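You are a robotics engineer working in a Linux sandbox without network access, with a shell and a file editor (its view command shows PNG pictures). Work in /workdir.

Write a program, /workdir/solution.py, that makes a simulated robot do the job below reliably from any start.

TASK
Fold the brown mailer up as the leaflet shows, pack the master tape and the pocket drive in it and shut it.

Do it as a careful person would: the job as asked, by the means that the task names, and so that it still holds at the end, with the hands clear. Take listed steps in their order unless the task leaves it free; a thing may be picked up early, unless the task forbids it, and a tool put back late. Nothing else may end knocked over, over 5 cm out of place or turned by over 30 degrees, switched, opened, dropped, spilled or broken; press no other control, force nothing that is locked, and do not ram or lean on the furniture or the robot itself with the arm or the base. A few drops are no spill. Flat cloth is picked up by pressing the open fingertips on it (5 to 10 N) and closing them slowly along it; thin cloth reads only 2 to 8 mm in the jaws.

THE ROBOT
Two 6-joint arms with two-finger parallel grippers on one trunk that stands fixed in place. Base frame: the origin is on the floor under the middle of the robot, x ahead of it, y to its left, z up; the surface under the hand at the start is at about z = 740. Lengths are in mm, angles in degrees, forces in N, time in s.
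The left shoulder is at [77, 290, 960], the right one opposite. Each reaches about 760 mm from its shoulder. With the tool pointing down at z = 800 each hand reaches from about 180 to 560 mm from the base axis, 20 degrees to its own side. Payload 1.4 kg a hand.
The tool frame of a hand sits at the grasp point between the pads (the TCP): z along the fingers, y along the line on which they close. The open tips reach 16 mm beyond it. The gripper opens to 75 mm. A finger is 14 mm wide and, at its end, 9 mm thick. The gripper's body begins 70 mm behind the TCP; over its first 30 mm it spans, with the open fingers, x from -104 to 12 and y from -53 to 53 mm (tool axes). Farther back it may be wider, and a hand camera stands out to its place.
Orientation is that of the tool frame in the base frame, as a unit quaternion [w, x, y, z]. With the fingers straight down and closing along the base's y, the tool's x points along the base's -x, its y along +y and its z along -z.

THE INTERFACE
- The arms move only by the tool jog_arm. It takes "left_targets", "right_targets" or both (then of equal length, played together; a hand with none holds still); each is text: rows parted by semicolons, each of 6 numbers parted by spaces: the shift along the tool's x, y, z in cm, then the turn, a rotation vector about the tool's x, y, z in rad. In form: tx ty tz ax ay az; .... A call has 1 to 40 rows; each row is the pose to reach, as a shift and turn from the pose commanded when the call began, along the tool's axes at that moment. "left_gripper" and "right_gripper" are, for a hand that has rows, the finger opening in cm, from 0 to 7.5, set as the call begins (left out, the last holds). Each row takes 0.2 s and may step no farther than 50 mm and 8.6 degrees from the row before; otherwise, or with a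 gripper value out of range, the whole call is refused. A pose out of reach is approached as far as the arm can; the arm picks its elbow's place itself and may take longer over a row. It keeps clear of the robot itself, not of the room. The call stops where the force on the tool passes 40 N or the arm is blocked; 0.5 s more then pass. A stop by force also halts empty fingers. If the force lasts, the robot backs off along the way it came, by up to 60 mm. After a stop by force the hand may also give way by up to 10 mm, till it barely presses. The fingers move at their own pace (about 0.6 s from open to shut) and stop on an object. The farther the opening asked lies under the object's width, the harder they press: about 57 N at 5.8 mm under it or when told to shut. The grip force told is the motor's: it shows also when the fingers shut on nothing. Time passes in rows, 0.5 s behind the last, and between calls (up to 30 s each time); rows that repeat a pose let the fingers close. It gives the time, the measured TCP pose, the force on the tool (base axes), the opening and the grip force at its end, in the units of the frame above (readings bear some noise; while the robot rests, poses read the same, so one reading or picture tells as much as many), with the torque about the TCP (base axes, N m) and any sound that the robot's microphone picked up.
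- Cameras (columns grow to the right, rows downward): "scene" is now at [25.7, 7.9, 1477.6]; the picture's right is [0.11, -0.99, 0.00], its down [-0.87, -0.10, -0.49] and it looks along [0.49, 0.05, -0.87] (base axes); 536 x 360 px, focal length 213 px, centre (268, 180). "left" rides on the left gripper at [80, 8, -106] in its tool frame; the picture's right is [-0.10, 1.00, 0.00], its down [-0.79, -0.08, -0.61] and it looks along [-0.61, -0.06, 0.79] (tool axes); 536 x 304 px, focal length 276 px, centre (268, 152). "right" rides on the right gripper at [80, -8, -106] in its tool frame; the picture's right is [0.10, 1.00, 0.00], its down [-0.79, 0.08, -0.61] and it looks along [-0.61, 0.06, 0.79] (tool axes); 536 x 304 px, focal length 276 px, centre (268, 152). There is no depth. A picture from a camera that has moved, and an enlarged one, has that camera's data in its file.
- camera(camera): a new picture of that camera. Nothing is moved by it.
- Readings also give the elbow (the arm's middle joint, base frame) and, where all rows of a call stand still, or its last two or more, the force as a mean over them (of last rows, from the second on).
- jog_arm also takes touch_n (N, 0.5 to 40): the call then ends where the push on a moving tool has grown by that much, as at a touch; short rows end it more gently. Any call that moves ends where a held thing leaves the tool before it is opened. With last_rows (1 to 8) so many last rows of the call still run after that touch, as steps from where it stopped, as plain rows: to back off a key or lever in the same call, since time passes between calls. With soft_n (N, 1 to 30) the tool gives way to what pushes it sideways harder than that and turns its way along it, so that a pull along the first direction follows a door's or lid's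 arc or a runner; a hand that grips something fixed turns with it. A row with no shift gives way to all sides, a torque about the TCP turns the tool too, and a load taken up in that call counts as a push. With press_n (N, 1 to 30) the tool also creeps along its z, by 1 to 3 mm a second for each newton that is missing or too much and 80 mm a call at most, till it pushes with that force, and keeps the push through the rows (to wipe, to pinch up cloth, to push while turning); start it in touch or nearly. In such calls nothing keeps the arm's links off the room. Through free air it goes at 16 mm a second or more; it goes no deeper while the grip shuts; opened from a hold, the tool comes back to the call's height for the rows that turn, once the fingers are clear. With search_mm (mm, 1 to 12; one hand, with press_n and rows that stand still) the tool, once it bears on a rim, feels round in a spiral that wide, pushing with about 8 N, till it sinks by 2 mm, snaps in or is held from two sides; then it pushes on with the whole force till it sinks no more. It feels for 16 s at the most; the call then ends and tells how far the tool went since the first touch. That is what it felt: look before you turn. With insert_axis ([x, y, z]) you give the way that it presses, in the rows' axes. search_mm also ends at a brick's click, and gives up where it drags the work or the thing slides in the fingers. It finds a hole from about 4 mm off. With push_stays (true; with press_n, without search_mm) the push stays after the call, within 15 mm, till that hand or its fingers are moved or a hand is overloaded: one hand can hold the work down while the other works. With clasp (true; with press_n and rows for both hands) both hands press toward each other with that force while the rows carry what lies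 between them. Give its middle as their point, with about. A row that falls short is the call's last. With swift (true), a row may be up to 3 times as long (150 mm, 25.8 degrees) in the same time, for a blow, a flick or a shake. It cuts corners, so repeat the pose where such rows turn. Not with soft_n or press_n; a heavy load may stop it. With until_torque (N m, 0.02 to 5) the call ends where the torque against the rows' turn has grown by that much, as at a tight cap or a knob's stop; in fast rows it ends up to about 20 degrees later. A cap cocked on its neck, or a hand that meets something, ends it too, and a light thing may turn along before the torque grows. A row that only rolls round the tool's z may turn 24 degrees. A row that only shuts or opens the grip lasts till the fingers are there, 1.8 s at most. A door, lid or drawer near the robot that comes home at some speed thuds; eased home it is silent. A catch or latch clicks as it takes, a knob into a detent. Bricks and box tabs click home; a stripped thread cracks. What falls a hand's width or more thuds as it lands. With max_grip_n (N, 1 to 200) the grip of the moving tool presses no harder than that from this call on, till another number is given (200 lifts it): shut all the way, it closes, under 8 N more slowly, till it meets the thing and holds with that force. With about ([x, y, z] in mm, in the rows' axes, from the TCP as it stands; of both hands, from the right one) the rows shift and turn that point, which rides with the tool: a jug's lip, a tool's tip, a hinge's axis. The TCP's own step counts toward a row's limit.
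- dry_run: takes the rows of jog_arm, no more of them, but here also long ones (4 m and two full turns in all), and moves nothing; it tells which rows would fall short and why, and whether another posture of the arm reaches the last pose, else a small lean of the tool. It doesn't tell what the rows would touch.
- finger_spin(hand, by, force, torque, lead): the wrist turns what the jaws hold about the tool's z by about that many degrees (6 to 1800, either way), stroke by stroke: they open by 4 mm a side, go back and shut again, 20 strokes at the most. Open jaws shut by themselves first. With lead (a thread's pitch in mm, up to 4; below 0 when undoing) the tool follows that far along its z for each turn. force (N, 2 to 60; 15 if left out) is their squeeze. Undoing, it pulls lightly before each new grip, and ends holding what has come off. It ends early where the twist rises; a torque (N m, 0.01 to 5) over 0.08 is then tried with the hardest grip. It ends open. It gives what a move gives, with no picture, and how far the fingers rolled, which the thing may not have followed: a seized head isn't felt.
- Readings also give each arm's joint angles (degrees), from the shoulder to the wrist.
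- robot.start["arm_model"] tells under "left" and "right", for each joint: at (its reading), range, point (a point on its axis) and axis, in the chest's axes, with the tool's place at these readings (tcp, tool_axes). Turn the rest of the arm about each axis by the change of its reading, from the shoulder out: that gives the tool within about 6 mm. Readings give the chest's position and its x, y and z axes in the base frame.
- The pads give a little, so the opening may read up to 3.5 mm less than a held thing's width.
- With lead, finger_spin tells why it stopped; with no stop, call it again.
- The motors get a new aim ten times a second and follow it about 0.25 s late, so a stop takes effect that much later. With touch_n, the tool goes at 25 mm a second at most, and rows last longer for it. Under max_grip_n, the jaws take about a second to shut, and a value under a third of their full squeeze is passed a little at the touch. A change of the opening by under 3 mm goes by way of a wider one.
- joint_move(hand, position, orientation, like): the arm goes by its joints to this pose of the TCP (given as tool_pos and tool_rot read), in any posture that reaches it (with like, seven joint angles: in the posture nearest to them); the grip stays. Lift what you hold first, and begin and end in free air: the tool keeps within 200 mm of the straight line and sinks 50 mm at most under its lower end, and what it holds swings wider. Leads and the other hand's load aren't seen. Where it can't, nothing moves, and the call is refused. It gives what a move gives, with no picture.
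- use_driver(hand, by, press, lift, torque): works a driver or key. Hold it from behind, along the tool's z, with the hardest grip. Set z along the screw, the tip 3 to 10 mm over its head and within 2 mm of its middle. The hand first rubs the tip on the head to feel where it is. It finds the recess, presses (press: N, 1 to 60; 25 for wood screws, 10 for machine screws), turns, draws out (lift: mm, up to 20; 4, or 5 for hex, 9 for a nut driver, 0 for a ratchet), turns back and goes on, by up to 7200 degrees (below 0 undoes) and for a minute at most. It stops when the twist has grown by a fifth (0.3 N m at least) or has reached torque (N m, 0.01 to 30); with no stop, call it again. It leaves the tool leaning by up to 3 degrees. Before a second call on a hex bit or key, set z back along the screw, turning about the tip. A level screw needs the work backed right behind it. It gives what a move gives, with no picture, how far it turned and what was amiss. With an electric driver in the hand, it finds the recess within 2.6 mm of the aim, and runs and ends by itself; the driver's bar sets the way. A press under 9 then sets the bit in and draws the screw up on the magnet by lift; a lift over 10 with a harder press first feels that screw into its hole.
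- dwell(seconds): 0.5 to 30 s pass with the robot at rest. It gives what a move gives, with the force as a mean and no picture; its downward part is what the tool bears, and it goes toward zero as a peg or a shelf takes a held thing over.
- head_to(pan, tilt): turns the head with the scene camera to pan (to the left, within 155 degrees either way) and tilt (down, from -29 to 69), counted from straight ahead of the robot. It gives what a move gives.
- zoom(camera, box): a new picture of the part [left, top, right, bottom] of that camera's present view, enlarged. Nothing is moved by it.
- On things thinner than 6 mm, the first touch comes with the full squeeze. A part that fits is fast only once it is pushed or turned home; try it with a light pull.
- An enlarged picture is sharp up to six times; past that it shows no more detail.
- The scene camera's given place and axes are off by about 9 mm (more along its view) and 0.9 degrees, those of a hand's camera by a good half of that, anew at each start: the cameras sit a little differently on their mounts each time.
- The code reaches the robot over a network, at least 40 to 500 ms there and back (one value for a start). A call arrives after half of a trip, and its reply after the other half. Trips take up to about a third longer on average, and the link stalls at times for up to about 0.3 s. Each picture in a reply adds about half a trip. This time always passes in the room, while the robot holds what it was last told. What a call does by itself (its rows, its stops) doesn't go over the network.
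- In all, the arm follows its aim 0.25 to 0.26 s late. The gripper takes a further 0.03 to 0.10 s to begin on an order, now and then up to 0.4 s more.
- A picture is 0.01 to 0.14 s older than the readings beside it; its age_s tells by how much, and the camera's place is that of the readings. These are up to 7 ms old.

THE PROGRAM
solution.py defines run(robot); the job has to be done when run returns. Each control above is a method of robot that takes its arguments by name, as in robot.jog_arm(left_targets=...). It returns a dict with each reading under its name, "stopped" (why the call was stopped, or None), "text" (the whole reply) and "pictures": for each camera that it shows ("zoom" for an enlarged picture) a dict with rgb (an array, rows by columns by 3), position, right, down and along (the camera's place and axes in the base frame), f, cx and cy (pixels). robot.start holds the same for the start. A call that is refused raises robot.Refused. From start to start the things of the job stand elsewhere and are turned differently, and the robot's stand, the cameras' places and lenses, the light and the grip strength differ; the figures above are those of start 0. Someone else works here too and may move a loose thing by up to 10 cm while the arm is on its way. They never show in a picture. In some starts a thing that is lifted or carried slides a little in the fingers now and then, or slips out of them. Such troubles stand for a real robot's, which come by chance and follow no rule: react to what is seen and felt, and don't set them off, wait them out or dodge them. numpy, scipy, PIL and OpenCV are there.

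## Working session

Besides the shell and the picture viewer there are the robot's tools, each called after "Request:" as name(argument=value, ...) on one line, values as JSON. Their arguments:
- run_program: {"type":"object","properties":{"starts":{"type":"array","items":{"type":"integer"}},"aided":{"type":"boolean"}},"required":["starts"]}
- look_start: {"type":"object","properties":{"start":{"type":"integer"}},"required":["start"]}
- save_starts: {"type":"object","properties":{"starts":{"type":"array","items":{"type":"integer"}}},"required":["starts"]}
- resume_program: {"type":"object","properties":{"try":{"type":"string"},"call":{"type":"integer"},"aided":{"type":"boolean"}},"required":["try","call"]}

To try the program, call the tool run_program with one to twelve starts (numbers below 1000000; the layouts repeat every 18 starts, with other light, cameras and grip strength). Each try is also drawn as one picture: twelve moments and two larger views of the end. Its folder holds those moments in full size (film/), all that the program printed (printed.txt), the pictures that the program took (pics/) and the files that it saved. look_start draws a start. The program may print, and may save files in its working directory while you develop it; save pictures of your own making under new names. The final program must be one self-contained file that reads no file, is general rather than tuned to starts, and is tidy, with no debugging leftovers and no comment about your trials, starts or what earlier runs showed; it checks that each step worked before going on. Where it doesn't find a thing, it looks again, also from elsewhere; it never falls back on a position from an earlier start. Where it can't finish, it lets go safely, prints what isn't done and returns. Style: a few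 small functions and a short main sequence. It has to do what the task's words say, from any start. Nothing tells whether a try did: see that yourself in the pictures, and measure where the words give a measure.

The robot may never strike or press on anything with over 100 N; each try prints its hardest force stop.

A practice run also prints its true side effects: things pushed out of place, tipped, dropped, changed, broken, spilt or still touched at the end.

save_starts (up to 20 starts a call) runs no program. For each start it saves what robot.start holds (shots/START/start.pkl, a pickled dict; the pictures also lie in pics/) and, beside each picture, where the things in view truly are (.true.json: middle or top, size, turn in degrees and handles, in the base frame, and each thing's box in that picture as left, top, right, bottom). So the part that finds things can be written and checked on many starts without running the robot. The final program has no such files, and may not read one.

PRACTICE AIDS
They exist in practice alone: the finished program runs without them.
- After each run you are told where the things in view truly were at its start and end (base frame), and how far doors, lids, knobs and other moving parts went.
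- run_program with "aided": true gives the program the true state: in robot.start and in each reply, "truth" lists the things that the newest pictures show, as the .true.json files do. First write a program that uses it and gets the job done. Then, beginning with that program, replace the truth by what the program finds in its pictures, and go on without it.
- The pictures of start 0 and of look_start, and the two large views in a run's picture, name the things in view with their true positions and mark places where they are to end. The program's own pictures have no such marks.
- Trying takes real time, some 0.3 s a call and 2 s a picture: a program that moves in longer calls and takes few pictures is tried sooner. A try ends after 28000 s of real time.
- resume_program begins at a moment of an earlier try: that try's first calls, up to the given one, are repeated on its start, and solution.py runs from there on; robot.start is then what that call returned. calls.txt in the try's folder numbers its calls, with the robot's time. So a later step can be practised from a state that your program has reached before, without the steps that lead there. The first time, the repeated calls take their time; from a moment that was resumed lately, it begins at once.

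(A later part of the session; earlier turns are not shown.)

```bash
cd /workdir; f() { sed -E 's/ +/ /g; s/([0-9])\.[0-9]?([] ])/\1\2/g; s/ (r|l)(fe|be|ow|wt|iw)=[-0-9]+\([-0-9.?]+\)//g' | cut -c1-${1:-170}; }; sed -n '/^MARK tuck/,$p' runs/055_start58/log.txt | grep -vE '^(wing [0-9]|firm)' | f | head -75
```

```text
MARK tuck 301
held #306 t=690 box [378 19 742] -88/0 bw=86 l=1 tf=70? llw=0? rlw=0? L [-25 -56 47] F [ 0 -1 -15] op 2.4
look #307 fit 0.95 box [381 20 740] -88 err [3 0 ] -0 tilt 0 fw=83(85) bw=87(86) tf=66(70?)
STOPPED stopped in row 1 (right hand): the held thing left the tool; the commanded pose is now the measured one
STOPPED stopped in row 1 (right hand): the held thing left the tool; the commanded pose is now the measured one
pinch #315 t=708 box [378 19 742] -88/0 bw=82? l=2 tf=47 llw=0? rlw=167 R [ 44 59 107] F [-0 0 -0] op 9 L [-24 -54 47] F [ -0 -1 -15] op 2.4
rest #317 t=717 box [378 19 741] -88/0 bw=84 l=2? tf=47? llw=0? rlw=98 R [145 48 119] F [ 0 -0 0] op 51 L [-24 -54 48 ] F [ -0 -1 -15] op 2.4
look #325 fit 0.90 box [382 19 740] -88 err [3 0] -0 tilt 0 fw=83(85?) bw=84(84?) tf=66(56) rlw=98(98)
held #330 t=739 box [378 21 742] -87/0 bw=84 l=1 tf=56? llw=0? rlw=98 R [ 23 -61 47] F [ -0 1 -15] op 2.2
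look #331 fit 0.87 box [382 20 740] -86 err [ 4 -0] 0 tilt 0 fw=83(85) bw=84(84) tf=65(56?) rlw=99(98)
pinch #337 t=755 box [378 20 742] -87/0 bw=82? l=2 tf=56 llw=168 rlw=98? L [-44 58 107] F [ 0 0 -0] op 9 R [ 22 -61 47] F [ -0 1 -16] op 2.2
rest #339 t=764 box [378 20 742] -87/0 bw=84 l=2? tf=56? llw=98 rlw=98 L [-144 54 121] F [-0 -0 0] op 52 R [ 22 -60 47] F [ -0 1 -16] op 2.2
look #345 fit 0.90 box [381 20 740] -87 err [3 0] -0 tilt 0 fw=83(85?) bw=84(84?) tf=65(56) rlw=98(98) llw=99(98)
MARK wings 345
push 1 #347 t=782 box [378 20 741] -87/0 bw=84 l=4 tf=100 R [ 23 59 151] F [-0 0 -2] op 53.7
push 2 #348 t=784 box [378 20 741] -87/0 bw=84 l=4 tf=116 R [ 21 55 135] F [-1 1 -4 ] op 54.0
straddle #349 t=786 box [379 20 743] -87/2 bw=84 l=5 tf=116 R [ 21 51 139] F [-1 1 -5] op 34.4
free #350 t=787 box [379 20 741] -87/0 bw=83 l=4 tf=116 llw=98 rlw=98 R [ 21 49 139] F [-0 0 -6] op 34.2
STOPPED stopped in row 5 (right hand): the held thing left the tool; the commanded pose is now the measured one
lid 24 #352 t=791 box [372 21 741] -88/0 fw=85 bw=91 l=13 tf=140 llw=91 rlw=96 R [ 26 15 120 ] F [ 0 0 -3] op 30.8
lid 48 #353 t=793 box [369 20 741] -89/0 fw=85 bw=91 l=24 tf=146 llw=91 rlw=94 R [ 25 0 107] F [ 0 -1 -1] op 32.0
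lid 58 #354 t=794 box [369 20 741] -88/0 fw=85 bw=91 l=34 tf=146 llw=91 rlw=92 R [ 24 -6 100] F [-0 -0 -2] op 31.9
lid 70 #355 t=796 box [369 21 741] -88/0 fw=85 bw=91 l=48 tf=146 llw=91 rlw=90 R [ 24 -15 89] F [-3 2 -4] op 32.0
open #357 t=798 box [369 20 741] -88/0 fw=85 bw=91 l=56 tf=125 llw=91 rlw=90 R [ 25 -25 81] F [-0 -0 -4] op 48.5
home #359 t=807 box [369 21 742] -88/1 fw=85 bw=91 l=60 tf=114 llw=91 rlw=90 R [ 24 -26 88] F [ -3 -0 -14] op 49.5
STOPPED stopped in row 5 (right hand): the held thing left the tool; the commanded pose is now the measured one
tucked #361 t=811 box [370 22 741] -89/0 fw=85 bw=91 l=33 tf=86 llw=91 rlw=90 R [ 24 -27 152] F [ 1 -0 2] op 47.9
look #366 fit 0.89 box [373 22 740] -89 err [3 0] -0 tilt 0 fw=82(85?) bw=92(91?) l=38(33?) tf=88(86) rlw=97(90) llw=100(91)
push 1 #369 t=829 box [354 19 741] -83/0 bw=91 l=30 tf=114 R [ 26 -8 135 ] F [ 0 1 -1] op 54.0
push 2 #370 t=831 box [354 18 741] -83/0 bw=91 l=30 tf=141 R [ 23 5 117] F [-1 2 -1] op 54.0
straddle #371 t=833 box [354 18 742] -83/0 bw=91 l=23 tf=148 R [ 21 6 118] F [-1 2 -1] op 33.2
free #375 t=841 box [368 20 741] -77/0 bw=91 l=37 tf=129 llw=91 rlw=90 R [ 23 -1 113] F [-0 0 -3] op 32 LIMIT {'left': (6, [6, 41, 52, 88, 38, -80])}
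lid 24 #375 t=841 box [368 20 741] -77/0 fw=85 bw=91 l=37 tf=129 llw=91 rlw=90 R [ 23 -1 113] F [-0 0 -3] op 32.4
lid 48 #376 t=842 box [368 20 741] -77/0 fw=85 bw=91 l=42 tf=129 llw=91 rlw=90 R [ 24 -5 108] F [ 0 0 -2] op 32.4
lid 58 #377 t=844 box [368 20 741] -77/0 fw=85 bw=91 l=53 tf=128 llw=91 rlw=90 R [ 25 -14 97] F [ 0 0 -1] op 32.4
lid 70 #378 t=845 box [368 20 741] -77/0 fw=85 bw=91 l=63 tf=128 llw=91 rlw=90 R [ 26 -20 84] F [ 0 0 -1] op 32.3
open #380 t=847 box [363 16 741] -79/0 fw=82 bw=91 l=70 tf=99 llw=91 rlw=90 R [ 30 -34 76] F [ 1 -1 -1] op 47.6
home #382 t=856 box [361 14 741] -79/0 fw=82 bw=91 l=91 tf=89 llw=91 rlw=90 R [ 42 -51 66] F [-0 -0 -5] op 47.1
tucked #383 t=859 box [361 14 741] -79/0 fw=82 bw=91 l=68 tf=99 llw=91 rlw=90 R [ 42 -51 133] F [0 0 0] op 47.6
look #386 fit 0.90 box [364 15 740] -79 err [3 1] 0 tilt 0 fw=82(82?) bw=92(91?) l=52(68?) tf=91(99?) rlw=98(90) llw=99(91)
push 1 #389 t=874 box [329 4 741] -70/0 bw=91 l=68 tf=99 R [ 28 -14 128] F [-1 1 -1] op 53.7
push 2 #390 t=876 box [329 4 741] -70/0 bw=91 l=68 tf=99 R [ 23 10 116] F [-0 0 -0] op 53.7
straddle #391 t=878 box [329 4 741] -70/0 bw=91 l=68 tf=99 R [ 24 10 115] F [-0 0 -0] op 31.4
free #395 t=885 box [329 4 741] -70/0 bw=91 l=68 tf=99 llw=91 rlw=90 R [32 -1 98] F [-1 1 -1] op 31.4
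lid 24 #395 t=885 box [329 4 741] -70/0 fw=82 bw=91 l=68 tf=99 llw=91 rlw=90 R [32 -1 98] F [-1 1 -1] op 31.4
lid 48 #395 t=885 box [329 4 741] -70/0 fw=82 bw=91 l=68 tf=99 llw=91 rlw=90 R [32 -1 98] F [-1 1 -1] op 31.4
lid 58 #395 t=885 box [329 4 741] -70/0 fw=82 bw=91 l=68 tf=99 llw=91 rlw=90 R [32 -1 98] F [-1 1 -1] op 31.4
lid 70 #396 t=887 box [329 4 741] -70/0 fw=82 bw=91 l=70 tf=99 llw=91 rlw=90 R [31 -6 94] F [-2 2 -2] op 31.4
open #398 t=889 box [310 -6 741] -77/0 fw=82 bw=91 l=84 tf=94 llw=91 rlw=90 R [ 37 -32 80] F [ 1 -1 0] op 48.2
home #400 t=898 box [310 -7 741] -77/0 fw=82 bw=91 l=74 tf=98 llw=91 rlw=90 R [ 46 -48 76] F [ 0 -0 -1] op 48.6
tucked #401 t=902 box [310 -7 741] -77/0 fw=82 bw=91 l=69 tf=99 llw=91 rlw=90 R [ 46 -50 144] F [0 0 0] op 48.4
look #404 fit 0.43 box [356 5 740] -77 err [46 12] -0 tilt 0 fw=81(82?) bw=92(91?) l=41(69?) tf=89(99?) rlw=97(90) llw=96(91)
look #405 fit 0.92 box [312 -3 740] -77 err [2 3] -0 tilt 0 fw=80(82?) bw=92(91?) l=67(69?) tf=86(99?) rlw=98(90) llw=100(91)
push 1 #408 t=924 box [292 -18 741] -65/0 bw=91 l=47 tf=127 R [ 24 -32 105] F [-1 2 -0] op 54 LIMIT {'right': (11, [42, -57, 174, 8, 60, -80])}
push 2 #409 t=926 box [291 -20 741] -63/0 bw=91 l=45 tf=152 R [20 -7 98] F [-2 3 -1] op 54.7
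straddle #410 t=932 box [292 -21 741] -62/0 bw=91 l=42 tf=160 R [21 -6 98] F [-1 2 -0] op 32.1
free #414 t=938 box [310 -17 741] -73/0 bw=91 l=57 tf=137 llw=91 rlw=90 R [ 22 -16 85] F [ 0 0 -1 ] op 32.4
lid 24 #414 t=938 box [310 -17 741] -73/0 fw=82 bw=91 l=57 tf=137 llw=91 rlw=90 R [ 22 -16 85] F [ 0 0 -1 ] op 32.4
lid 48 #414 t=938 box [310 -17 741] -73/0 fw=82 bw=91 l=57 tf=137 llw=91 rlw=90 R [ 22 -16 85] F [ 0 0 -1 ] op 32.4
lid 58 #414 t=938 box [310 -17 741] -73/0 fw=82 bw=91 l=57 tf=137 llw=91 rlw=90 R [ 22 -16 85] F [ 0 0 -1 ] op 32.4
lid 70 #414 t=938 box [310 -17 741] -73/0 fw=82 bw=91 l=57 tf=137 llw=91 rlw=90 R [ 22 -16 85] F [ 0 0 -1 ] op 32.4
open #416 t=941 box [305 -25 741] -73/0 fw=82 bw=91 l=70 tf=100 llw=91 rlw=90 R [ 33 -36 75 ] F [ 1 -1 0] op 47.9
home #418 t=949 box [305 -25 741] -73/0 fw=82 bw=91 l=86 tf=95 llw=91 rlw=90 R [ 42 -48 72] F [ 0 -0 -2] op 47.8
tucked #419 t=953 box [305 -25 741] -73/0 fw=82 bw=91 l=60 tf=98 llw=91 rlw=90 R [ 42 -49 140 ] F [ 0 -0 1 ] op 47.8
look #422 fit 0.95 box [308 -24 740] -73 err [3 0] -0 tilt 0 fw=79(82?) bw=92(91?) l=52(60) tf=91(98) rlw=98(90) llw=99(91)
push 1 #425 t=969 box [287 -34 741] -67/0 bw=91 l=44 tf=121 R [ 23 -25 124] F [-0 2 -0] op 53.8
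push 2 #426 t=970 box [288 -34 741] -66/0 bw=91 l=41 tf=150 R [ 21 -3 110 ] F [-1 3 -2] op 53.8
straddle #427 t=974 box [287 -38 744] -62/3 bw=91 l=34 tf=153 R [ 22 -0 111] F [-1 3 -1] op 33.3
free #431 t=980 box [310 -29 741] -62/0 bw=91 l=53 tf=120 llw=91 rlw=90 R [ 26 -14 98] F [-1 1 -2] op 31.9
lid 24 #431 t=980 box [310 -29 741] -62/0 fw=82 bw=91 l=53 tf=120 llw=91 rlw=90 R [ 26 -14 98] F [-1 1 -2] op 31.9
lid 48 #431 t=980 box [310 -29 741] -62/0 fw=82 bw=91 l=53 tf=120 llw=91 rlw=90 R [ 26 -14 98] F [-1 1 -2] op 31.9
lid 58 #431 t=980 box [310 -29 741] -62/0 fw=82 bw=91 l=53 tf=120 llw=91 rlw=90 R [ 26 -14 98] F [-1 1 -2] op 31.9
lid 70 #432 t=981 box [310 -30 741] -62/0 fw=82 bw=91 l=64 tf=118 llw=91 rlw=90 R [ 28 -21 85] F [-1 2 -2] op 31.9
open #434 t=983 box [299 -40 741] -66/0 fw=82 bw=91 l=70 tf=98 llw=91 rlw=90 R [ 33 -40 76] F [-0 0 -2] op 47.7
home #436 t=992 box [299 -40 741] -66/0 fw=82 bw=91 l=87 tf=95 llw=91 rlw=90 R [ 41 -50 71] F [ 0 -0 -2] op 47.8
```

```bash
cd /workdir; f() { sed -E 's/ +/ /g; s/([0-9])\.[0-9]?([] ])/\1\2/g; s/ (r)(fe|be|ow|wt|iw)=[-0-9]+\([-0-9.?]+\)//g' | cut -c1-${1:-170}; }; sed -n '/^MARK ears/,$p' runs/055_start68/log.txt | f 210 | sed -n '/^flatten/,$p' | head -75
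```

```text
flatten #236 t=598 box [401 17 744] -90/2 llw=-25 l=8 bw=83 L [-104 66 123] F [-0 1 -0] op 0.1
flat #237 t=600 box [401 17 744] -90/2 llw=-4 l=8 bw=83 L [-150 5 139] F [-0 -0 0] op 0.1
look #239 fit 0.89 box [394 20 740] -89 err [-6 3] 0 tilt 3 fw=86(85) bw=87(83) rlw=-5(-0) lfe=98(98?) lbe=85(83)
touch #242 t=612 box [401 17 744] -90/3 low=0 L [-214 -27 -2] F [ 5 0 -3] op 0 R [56 59 90] F [ -0 0 -14] op 2.5
lift #243 t=615 box [400 15 743] -89/2 low=41 L [-159 -27 96 ] F [ 2 -0 1 ] op 0 R [56 59 90] F [ -0 0 -14] op 2.5
look #246 fit 0.90 box [392 18 740] -89 err [-7 2] -0 tilt 2 fw=86(85) bw=87(82) rlw=-7(0) lfe=97(98?) lbe=84(83) low=13(14?)
roll 64 21 #248 t=628 box [400 15 742] -90/0 low=69 lwt=9 liw=9 fw=85? bw=82 l=6 llw=-4 L [-148 -9 95] F [ 0 -0 0] op 62.4
roll 90 70 #249 t=630 box [400 15 742] -90/0 low=91 lwt=53 liw=14 fw=85? bw=82? l=6 llw=-4 L [-78 -8 73] F [ 0 -0 -2] op 62.3
roll 90 152 #250 t=632 box [400 15 742] -90/0 low=89 lwt=82 liw=81 fw=85 bw=82? l=6 llw=-4? L [-94 -14 24] F [-1 -0 -0] op 62.5
deep #252 t=635 box [400 16 742] -90/0 low=88 lwt=78 liw=79 fw=85 bw=82? L [-75 -12 13] F [-0 0 0] op 45.6
shut #253 t=636 box [400 15 741] -90/0 low=90 lwt=66 liw=113 fw=85 bw=82? L [-77 -11 14] F [-0 0 -0] op 8.6
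rock 20 0 #257 t=642 box [400 15 742] -90/1 low=90 lwt=68 liw=112 L [-76 -12 20] F [ -0 -0 -11] op 8 g 34 lean -0.2
rock 20 4 #258 t=644 box [399 14 742] -89/1 low=90 lwt=69 liw=111 L [-76 -16 19] F [ -2 1 -12] op 10 g 22 lean 2.8
rock 20 9 #259 t=645 box [399 14 741] -89/0 low=90 lwt=71 liw=108 L [-77 -17 18 ] F [ -3 1 -11] op 13 g 23 lean 6.7
rock 20 13 #260 t=647 box [399 14 741] -88/0 low=90 lwt=75 liw=105 L [-79 -17 17] F [ -4 1 -11] op 17 g 23 lean 11.1
rock 20 17 #261 t=649 box [399 14 741] -88/0 low=90 lwt=76 liw=104 L [-80 -17 17] F [ -5 1 -10] op 20 g 23 lean 15.1
rock 20 20 #262 t=650 box [399 14 741] -88/0 low=90 lwt=77 liw=103 L [-81 -18 16] F [ -5 1 -10] op 23 g 24 lean 18.4
STOPPED stopped in row 3 (left hand): the held thing left the tool; the commanded pose is now the measured one
shut #267 t=658 box [400 15 742] -89/1 low=90 lwt=68 liw=112 fw=85 bw=82? L [-77 -14 17] F [-0 -0 1] op 8.8
rock 20 0 #271 t=664 box [400 15 741] -89/0 low=90 lwt=68 liw=112 L [-76 -15 17] F [ -0 -1 -10] op 8 g 34 lean -0.1
rock 20 4 #272 t=666 box [400 14 741] -89/0 low=90 lwt=68 liw=111 L [-76 -17 17] F [ -2 -0 -10] op 10 g 23 lean 3.1
rock 20 9 #273 t=668 box [400 14 741] -89/0 low=90 lwt=71 liw=109 L [-78 -18 16] F [ -3 0 -10] op 13 g 23 lean 6.9
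rock 20 13 #274 t=670 box [400 14 741] -89/0 low=90 lwt=74 liw=106 L [-79 -18 16] F [ -4 0 -10] op 17 g 23 lean 11.6
rock 20 17 #275 t=672 box [400 14 741] -89/0 low=90 lwt=75 liw=105 L [-80 -19 16 ] F [ -5 0 -10] op 20 g 23 lean 15.0
rock 20 20 #276 t=673 box [400 14 741] -89/0 low=90 lwt=76 liw=104 L [-81 -19 15] F [ -5 0 -10] op 23 g 24 lean 18.0
STOPPED stopped in row 3 (left hand): the held thing left the tool; the commanded pose is now the measured one
shut #281 t=680 box [400 15 742] -89/0 low=90 lwt=68 liw=112 fw=85 bw=82? L [-77 -17 16 ] F [-0 -0 2 ] op 8.2
rock 12 0 #285 t=687 box [400 15 741] -90/0 low=90 lwt=74 liw=106 L [-75 -17 15] F [-0 -1 -9] op 9 g 11 lean -0.4
rock 12 4 #286 t=688 box [400 15 741] -89/0 low=90 lwt=74 liw=106 L [-77 -18 15 ] F [-1 -0 -9] op 10 g 12 lean 3.1
rock 12 9 #287 t=690 box [400 15 741] -89/0 low=90 lwt=75 liw=105 L [-79 -18 14] F [-2 -0 -9] op 15 g 15 lean 8.1
rock 12 13 #288 t=692 box [400 15 741] -89/0 low=90 lwt=75 liw=104 L [-80 -19 14] F [-2 -0 -9] op 18 g 13 lean 11.6
rock 12 17 #289 t=694 box [400 14 741] -89/0 low=90 lwt=76 liw=104 L [-81 -20 14] F [-3 0 -9] op 21 g 11 lean 15.3
rock 12 20 #290 t=696 box [400 14 741] -89/0 low=90 lwt=77 liw=103 L [-82 -20 14] F [-3 0 -9] op 24 g 14 lean 17.9
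STOPPED stopped in row 3 (left hand): the held thing left the tool; the commanded pose is now the measured one
shut #295 t=703 box [400 15 743] -89/1 low=90 lwt=67 liw=112 fw=84 bw=82? L [-78 -18 16] F [-0 -0 1] op 8.1
rock 30 0 #299 t=709 box [400 15 742] -90/1 low=90 lwt=68 liw=111 L [-76 -18 16] F [ -0 -0 -10] op 8 g 30 lean 0.0
rock 30 4 #300 t=710 box [399 14 743] -89/1 low=90 lwt=69 liw=111 L [-76 -21 16] F [ -3 0 -11 ] op 9 g 34 lean 2.4
rock 30 9 #301 t=712 box [399 13 743] -88/1 low=90 lwt=70 liw=110 L [-77 -23 16] F [ -4 1 -11] op 13 g 30 lean 6.4
rock 30 13 #302 t=714 box [399 13 742] -88/0 low=90 lwt=71 liw=108 L [-78 -24 14] F [ -6 0 -10] op 16 g 32 lean 10.0
rock 30 17 #303 t=716 box [399 13 742] -88/0 low=90 lwt=73 liw=107 L [-79 -24 14] F [ -7 1 -10] op 19 g 33 lean 13.5
rock 30 20 #304 t=717 box [399 13 741] -88/0 low=90 lwt=75 liw=104 L [-80 -24 14] F [ -9 2 -10] op 21 g 32 lean 16.3
STOPPED stopped in row 3 (left hand): the held thing left the tool; the commanded pose is now the measured one
backed #310 t=728 box [401 17 745] -90/4 low=52 lwt=44 liw=66 L [-148 -7 85] F [-0 -0 1] op 62.2
look #318 fit 0.86 box [391 17 740] -90 err [-9 0] -0 tilt 0 fw=82(84?) bw=84(82?) rlw=-7(-0) lfe=97(89) lbe=84(84) llw=-4(-4) low=92(52) lwt=8(44.2) liw=8(66)
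held #323 t=750 box [399 17 744] -91/2 fw=84 bw=82 l=8 R [57 60 89] F [ 0 0 -14] op 2.2
flatten #325 t=756 box [399 17 744] -91/3 llw=-26 l=9 bw=82 L [-105 69 126] F [-0 1 -1] op 0.0
flat #326 t=757 box [399 17 744] -91/3 llw=-4 l=9 bw=82 L [-148 7 138] F [-0 -0 1] op 0.0
look #328 fit 0.86 box [392 17 740] -91 err [-6 0] -0 tilt 3 fw=84(84) bw=85(82) rlw=-8(-0) lfe=97(89?) lbe=84(84) low=92(52?) lwt=9(44.1?) liw=8(66?)
roll 90 17 #330 t=768 box [399 17 744] -91/3 low=52 lwt=44 liw=66 fw=84? bw=82? l=9 llw=-4 L [-107 -10 99] F [ 0 0 -0] op 61.6
roll 90 81 #331 t=770 box [399 17 741] -91/0 low=42 lwt=54 liw=65 fw=84? bw=82? l=6 llw=-4 L [-87 -20 61] F [ 3 2 -7] op 61.5
FAILED the left wall is caught #332 t=773 box [399 17 742] -91/0 R [56 58 89] F [ -0 0 -14] op 2 L [-120 -8 103] F [ 0 -0 0] op 61.5
look #338 fit 0.96 box [389 21 740] -91 err [-9 3] -0 tilt 0 fw=83(84?) bw=84(82?) l=4(4?) lfe=91(89) lbe=81(77) llw=-7(-4) low=44(43) lwt=54(44.1) liw=53(65)
held #343 t=795 box [397 18 743] -92/2 fw=84 bw=82 l=8 R [59 58 89] F [ 0 0 -14] op 2.3
flatten #345 t=800 box [397 18 743] -92/2 llw=-25 l=8 bw=82 L [-106 70 124 ] F [-0 1 -0] op 0.3
flat #346 t=802 box [397 18 743] -92/2 llw=-4 l=8 bw=82 L [-149 6 139] F [-0 -0 0] op 0.3
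look #348 fit 0.96 box [389 21 740] -92 err [-7 3] -0 tilt 2 fw=85(84) bw=83(82) l=7(9) lfe=90(89?) lbe=80(77) low=44(43?) lwt=54(44.1?) liw=53(65?)
roll 74 128 #350 t=813 box [397 18 741] -92/0 low=69 lwt=48 liw=67 fw=84? bw=82? l=2 llw=-4 L [-91 -6 59] F [ 1 5 -12 ] op 61.5
FAILED the left wall is caught #351 t=815 box [397 18 742] -92/0 R [58 56 90] F [ -0 0 -15] op 2 L [-136 -8 76] F [-0 -0 0] op 61.4
look #357 fit 0.91 box [387 21 740] -91 err [-8 3] 0 tilt 0 fw=83(84?) bw=85(82?) l=5(2?) lfe=89(85) lbe=80(84) llw=-7(-4) low=53(50) lwt=52(44.2) liw=53(66)
held #362 t=834 box [396 18 743] -92/2 fw=84 bw=85 l=6 R [56 57 89] F [ 0 0 -14] op 2.3
flatten #364 t=840 box [396 18 744] -92/2 llw=-28 l=6 bw=85 L [-104 69 126] F [ 0 1 -1] op 0.1
flat #365 t=841 box [396 18 744] -92/2 llw=-4 l=6 bw=85 L [-148 8 138] F [-0 -0 1] op 0.1
look #367 fit 0.97 box [389 20 740] -92 err [-6 2] -0 tilt 2 fw=85(84) bw=86(85) l=6(6) lfe=89(85?) lbe=80(84) low=50(50?) lwt=52(44.1?) liw=55(66?)
roll 76 129 #369 t=851 box [396 18 741] -92/0 low=70 lwt=47 liw=68 fw=84? bw=85? l=1 llw=-4 L [-88 -6 59 ] F [ 1 5 -11] op 62.0
FAILED the left wall is caught #370 t=853 box [396 18 742] -92/0 R [54 54 90] F [ -0 0 -14] op 2 L [-125 -9 75] F [-0 -0 1] op 62.0
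look #376 fit 0.91 box [388 21 740] -92 err [-8 2] -0 tilt 0 fw=85(84?) bw=87(85?) l=5(2?) lfe=89(98) lbe=80(84) llw=-7(-4) low=54(52) lwt=53(44.2) liw=54(66)
held #381 t=873 box [398 19 743] -93/2 fw=86 bw=86 l=4 R [56 57 91] F [ 0 0 -14] op 2.2
flatten #383 t=878 box [398 19 744] -93/3 llw=-27 l=5 bw=86 L [-104 68 125] F [ 0 1 -1] op 0.0
flat #384 t=880 box [398 19 744] -93/3 llw=-4 l=5 bw=86 L [-148 6 141] F [-0 -0 0 ] op 0.0
look #386 fit 0.94 box [391 19 740] -93 err [-6 0] -0 tilt 3 fw=87(86) bw=87(86) l=4(6) lfe=92(98?) lbe=80(84) low=48(52?) lwt=54(44.1?) liw=57(66?)
roll 76 133 #388 t=889 box [398 19 741] -93/0 low=70 lwt=48 liw=68 fw=86? bw=86? l=-3 llw=-4 L [-89 -5 58] F [ 1 5 -12] op 61.7
FAILED the left wall is caught #389 t=891 box [398 19 742] -93/0 R [53 51 91] F [ -0 0 -14] op 2 L [-125 -9 73] F [-0 -0 1] op 61.9
look #395 fit 0.93 box [389 22 740] -92 err [-8 2] 0 tilt 0 fw=85(86?) bw=90(86?) lfe=92(90) lbe=80(86) llw=-6(-4) low=53(51) lwt=53(44.1) liw=54(66)
GAVE UP Failed could not fold the left wall
```

```bash
cd /workdir; ls; ls src dev loc; wc -l src/*.py
```

```text
dev
loc
pics
runs
shots
solution.py
src
start0
dev:
build.sh
e1.py
e10.py
e2.py
e3.py
e4.py
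e5.py
e6.py
e7.py
e8.py
e9.py
ev.py
kin.py
log.sh
m1.py
m10.py
m11.py
m12.py
m13.py
m14.py
m15.py
m16.py
m17.py
m18.py
m2.py
m3.py
m4.py
m5.py
m6.py
m7.py
m8.py
m9.py
mk.sh
model.py
mot.py
names.py
pk.py
room.py
seg.sh
sheet.py
src047
src053
src054
src055
src_v1
t1.py
t2.py
t3.py
t4.py
t5.py
t6.py
t7.py
t8.py
tb.py
top.py
true_poses.json
v.py
v1.py
v10.py
v2.py
v3.py
v4.py
v5.py
v6.py
v7.py
v8.py
v9.py
vh.py

loc:
a1.py
a10.py
a11.py
a12.py
a2.py
a20.py
a21.py
a22.py
a23.py
a24.py
a25.py
a26.py
a3.py
a4.py
a5.py
a6.py
a7.py
a8.py
a9.py
b1.py
back.pkl
back1.pkl
body.pkl
c1.py
c2.py
c3.py
c4.py
clear.py
ears.pkl
earsleft.pkl
earsright.pkl
front.pkl
g1.py
g2.py
g3.py
g4.py
guard.py
h.py
held.pkl
mk_ears.py
one.pkl
packed.pkl
sim.py
square.pkl
t0.py
t1.py
t2.py
tmp.pkl
tray.pkl
tuck.pkl
two.pkl
wings.pkl

src:
a_core.py
b_model.py
c_see.py
d_table.py
m_job.py
n_step.py
o_place.py
o_things.py
p_fold.py
p_lid.py
x_dev.py
  280 src/a_core.py
   96 src/b_model.py
  160 src/c_see.py
  114 src/d_table.py
  263 src/m_job.py
   67 src/n_step.py
   90 src/o_place.py
  198 src/o_things.py
  253 src/p_fold.py
  169 src/p_lid.py
  115 src/x_dev.py
 1805 total
```

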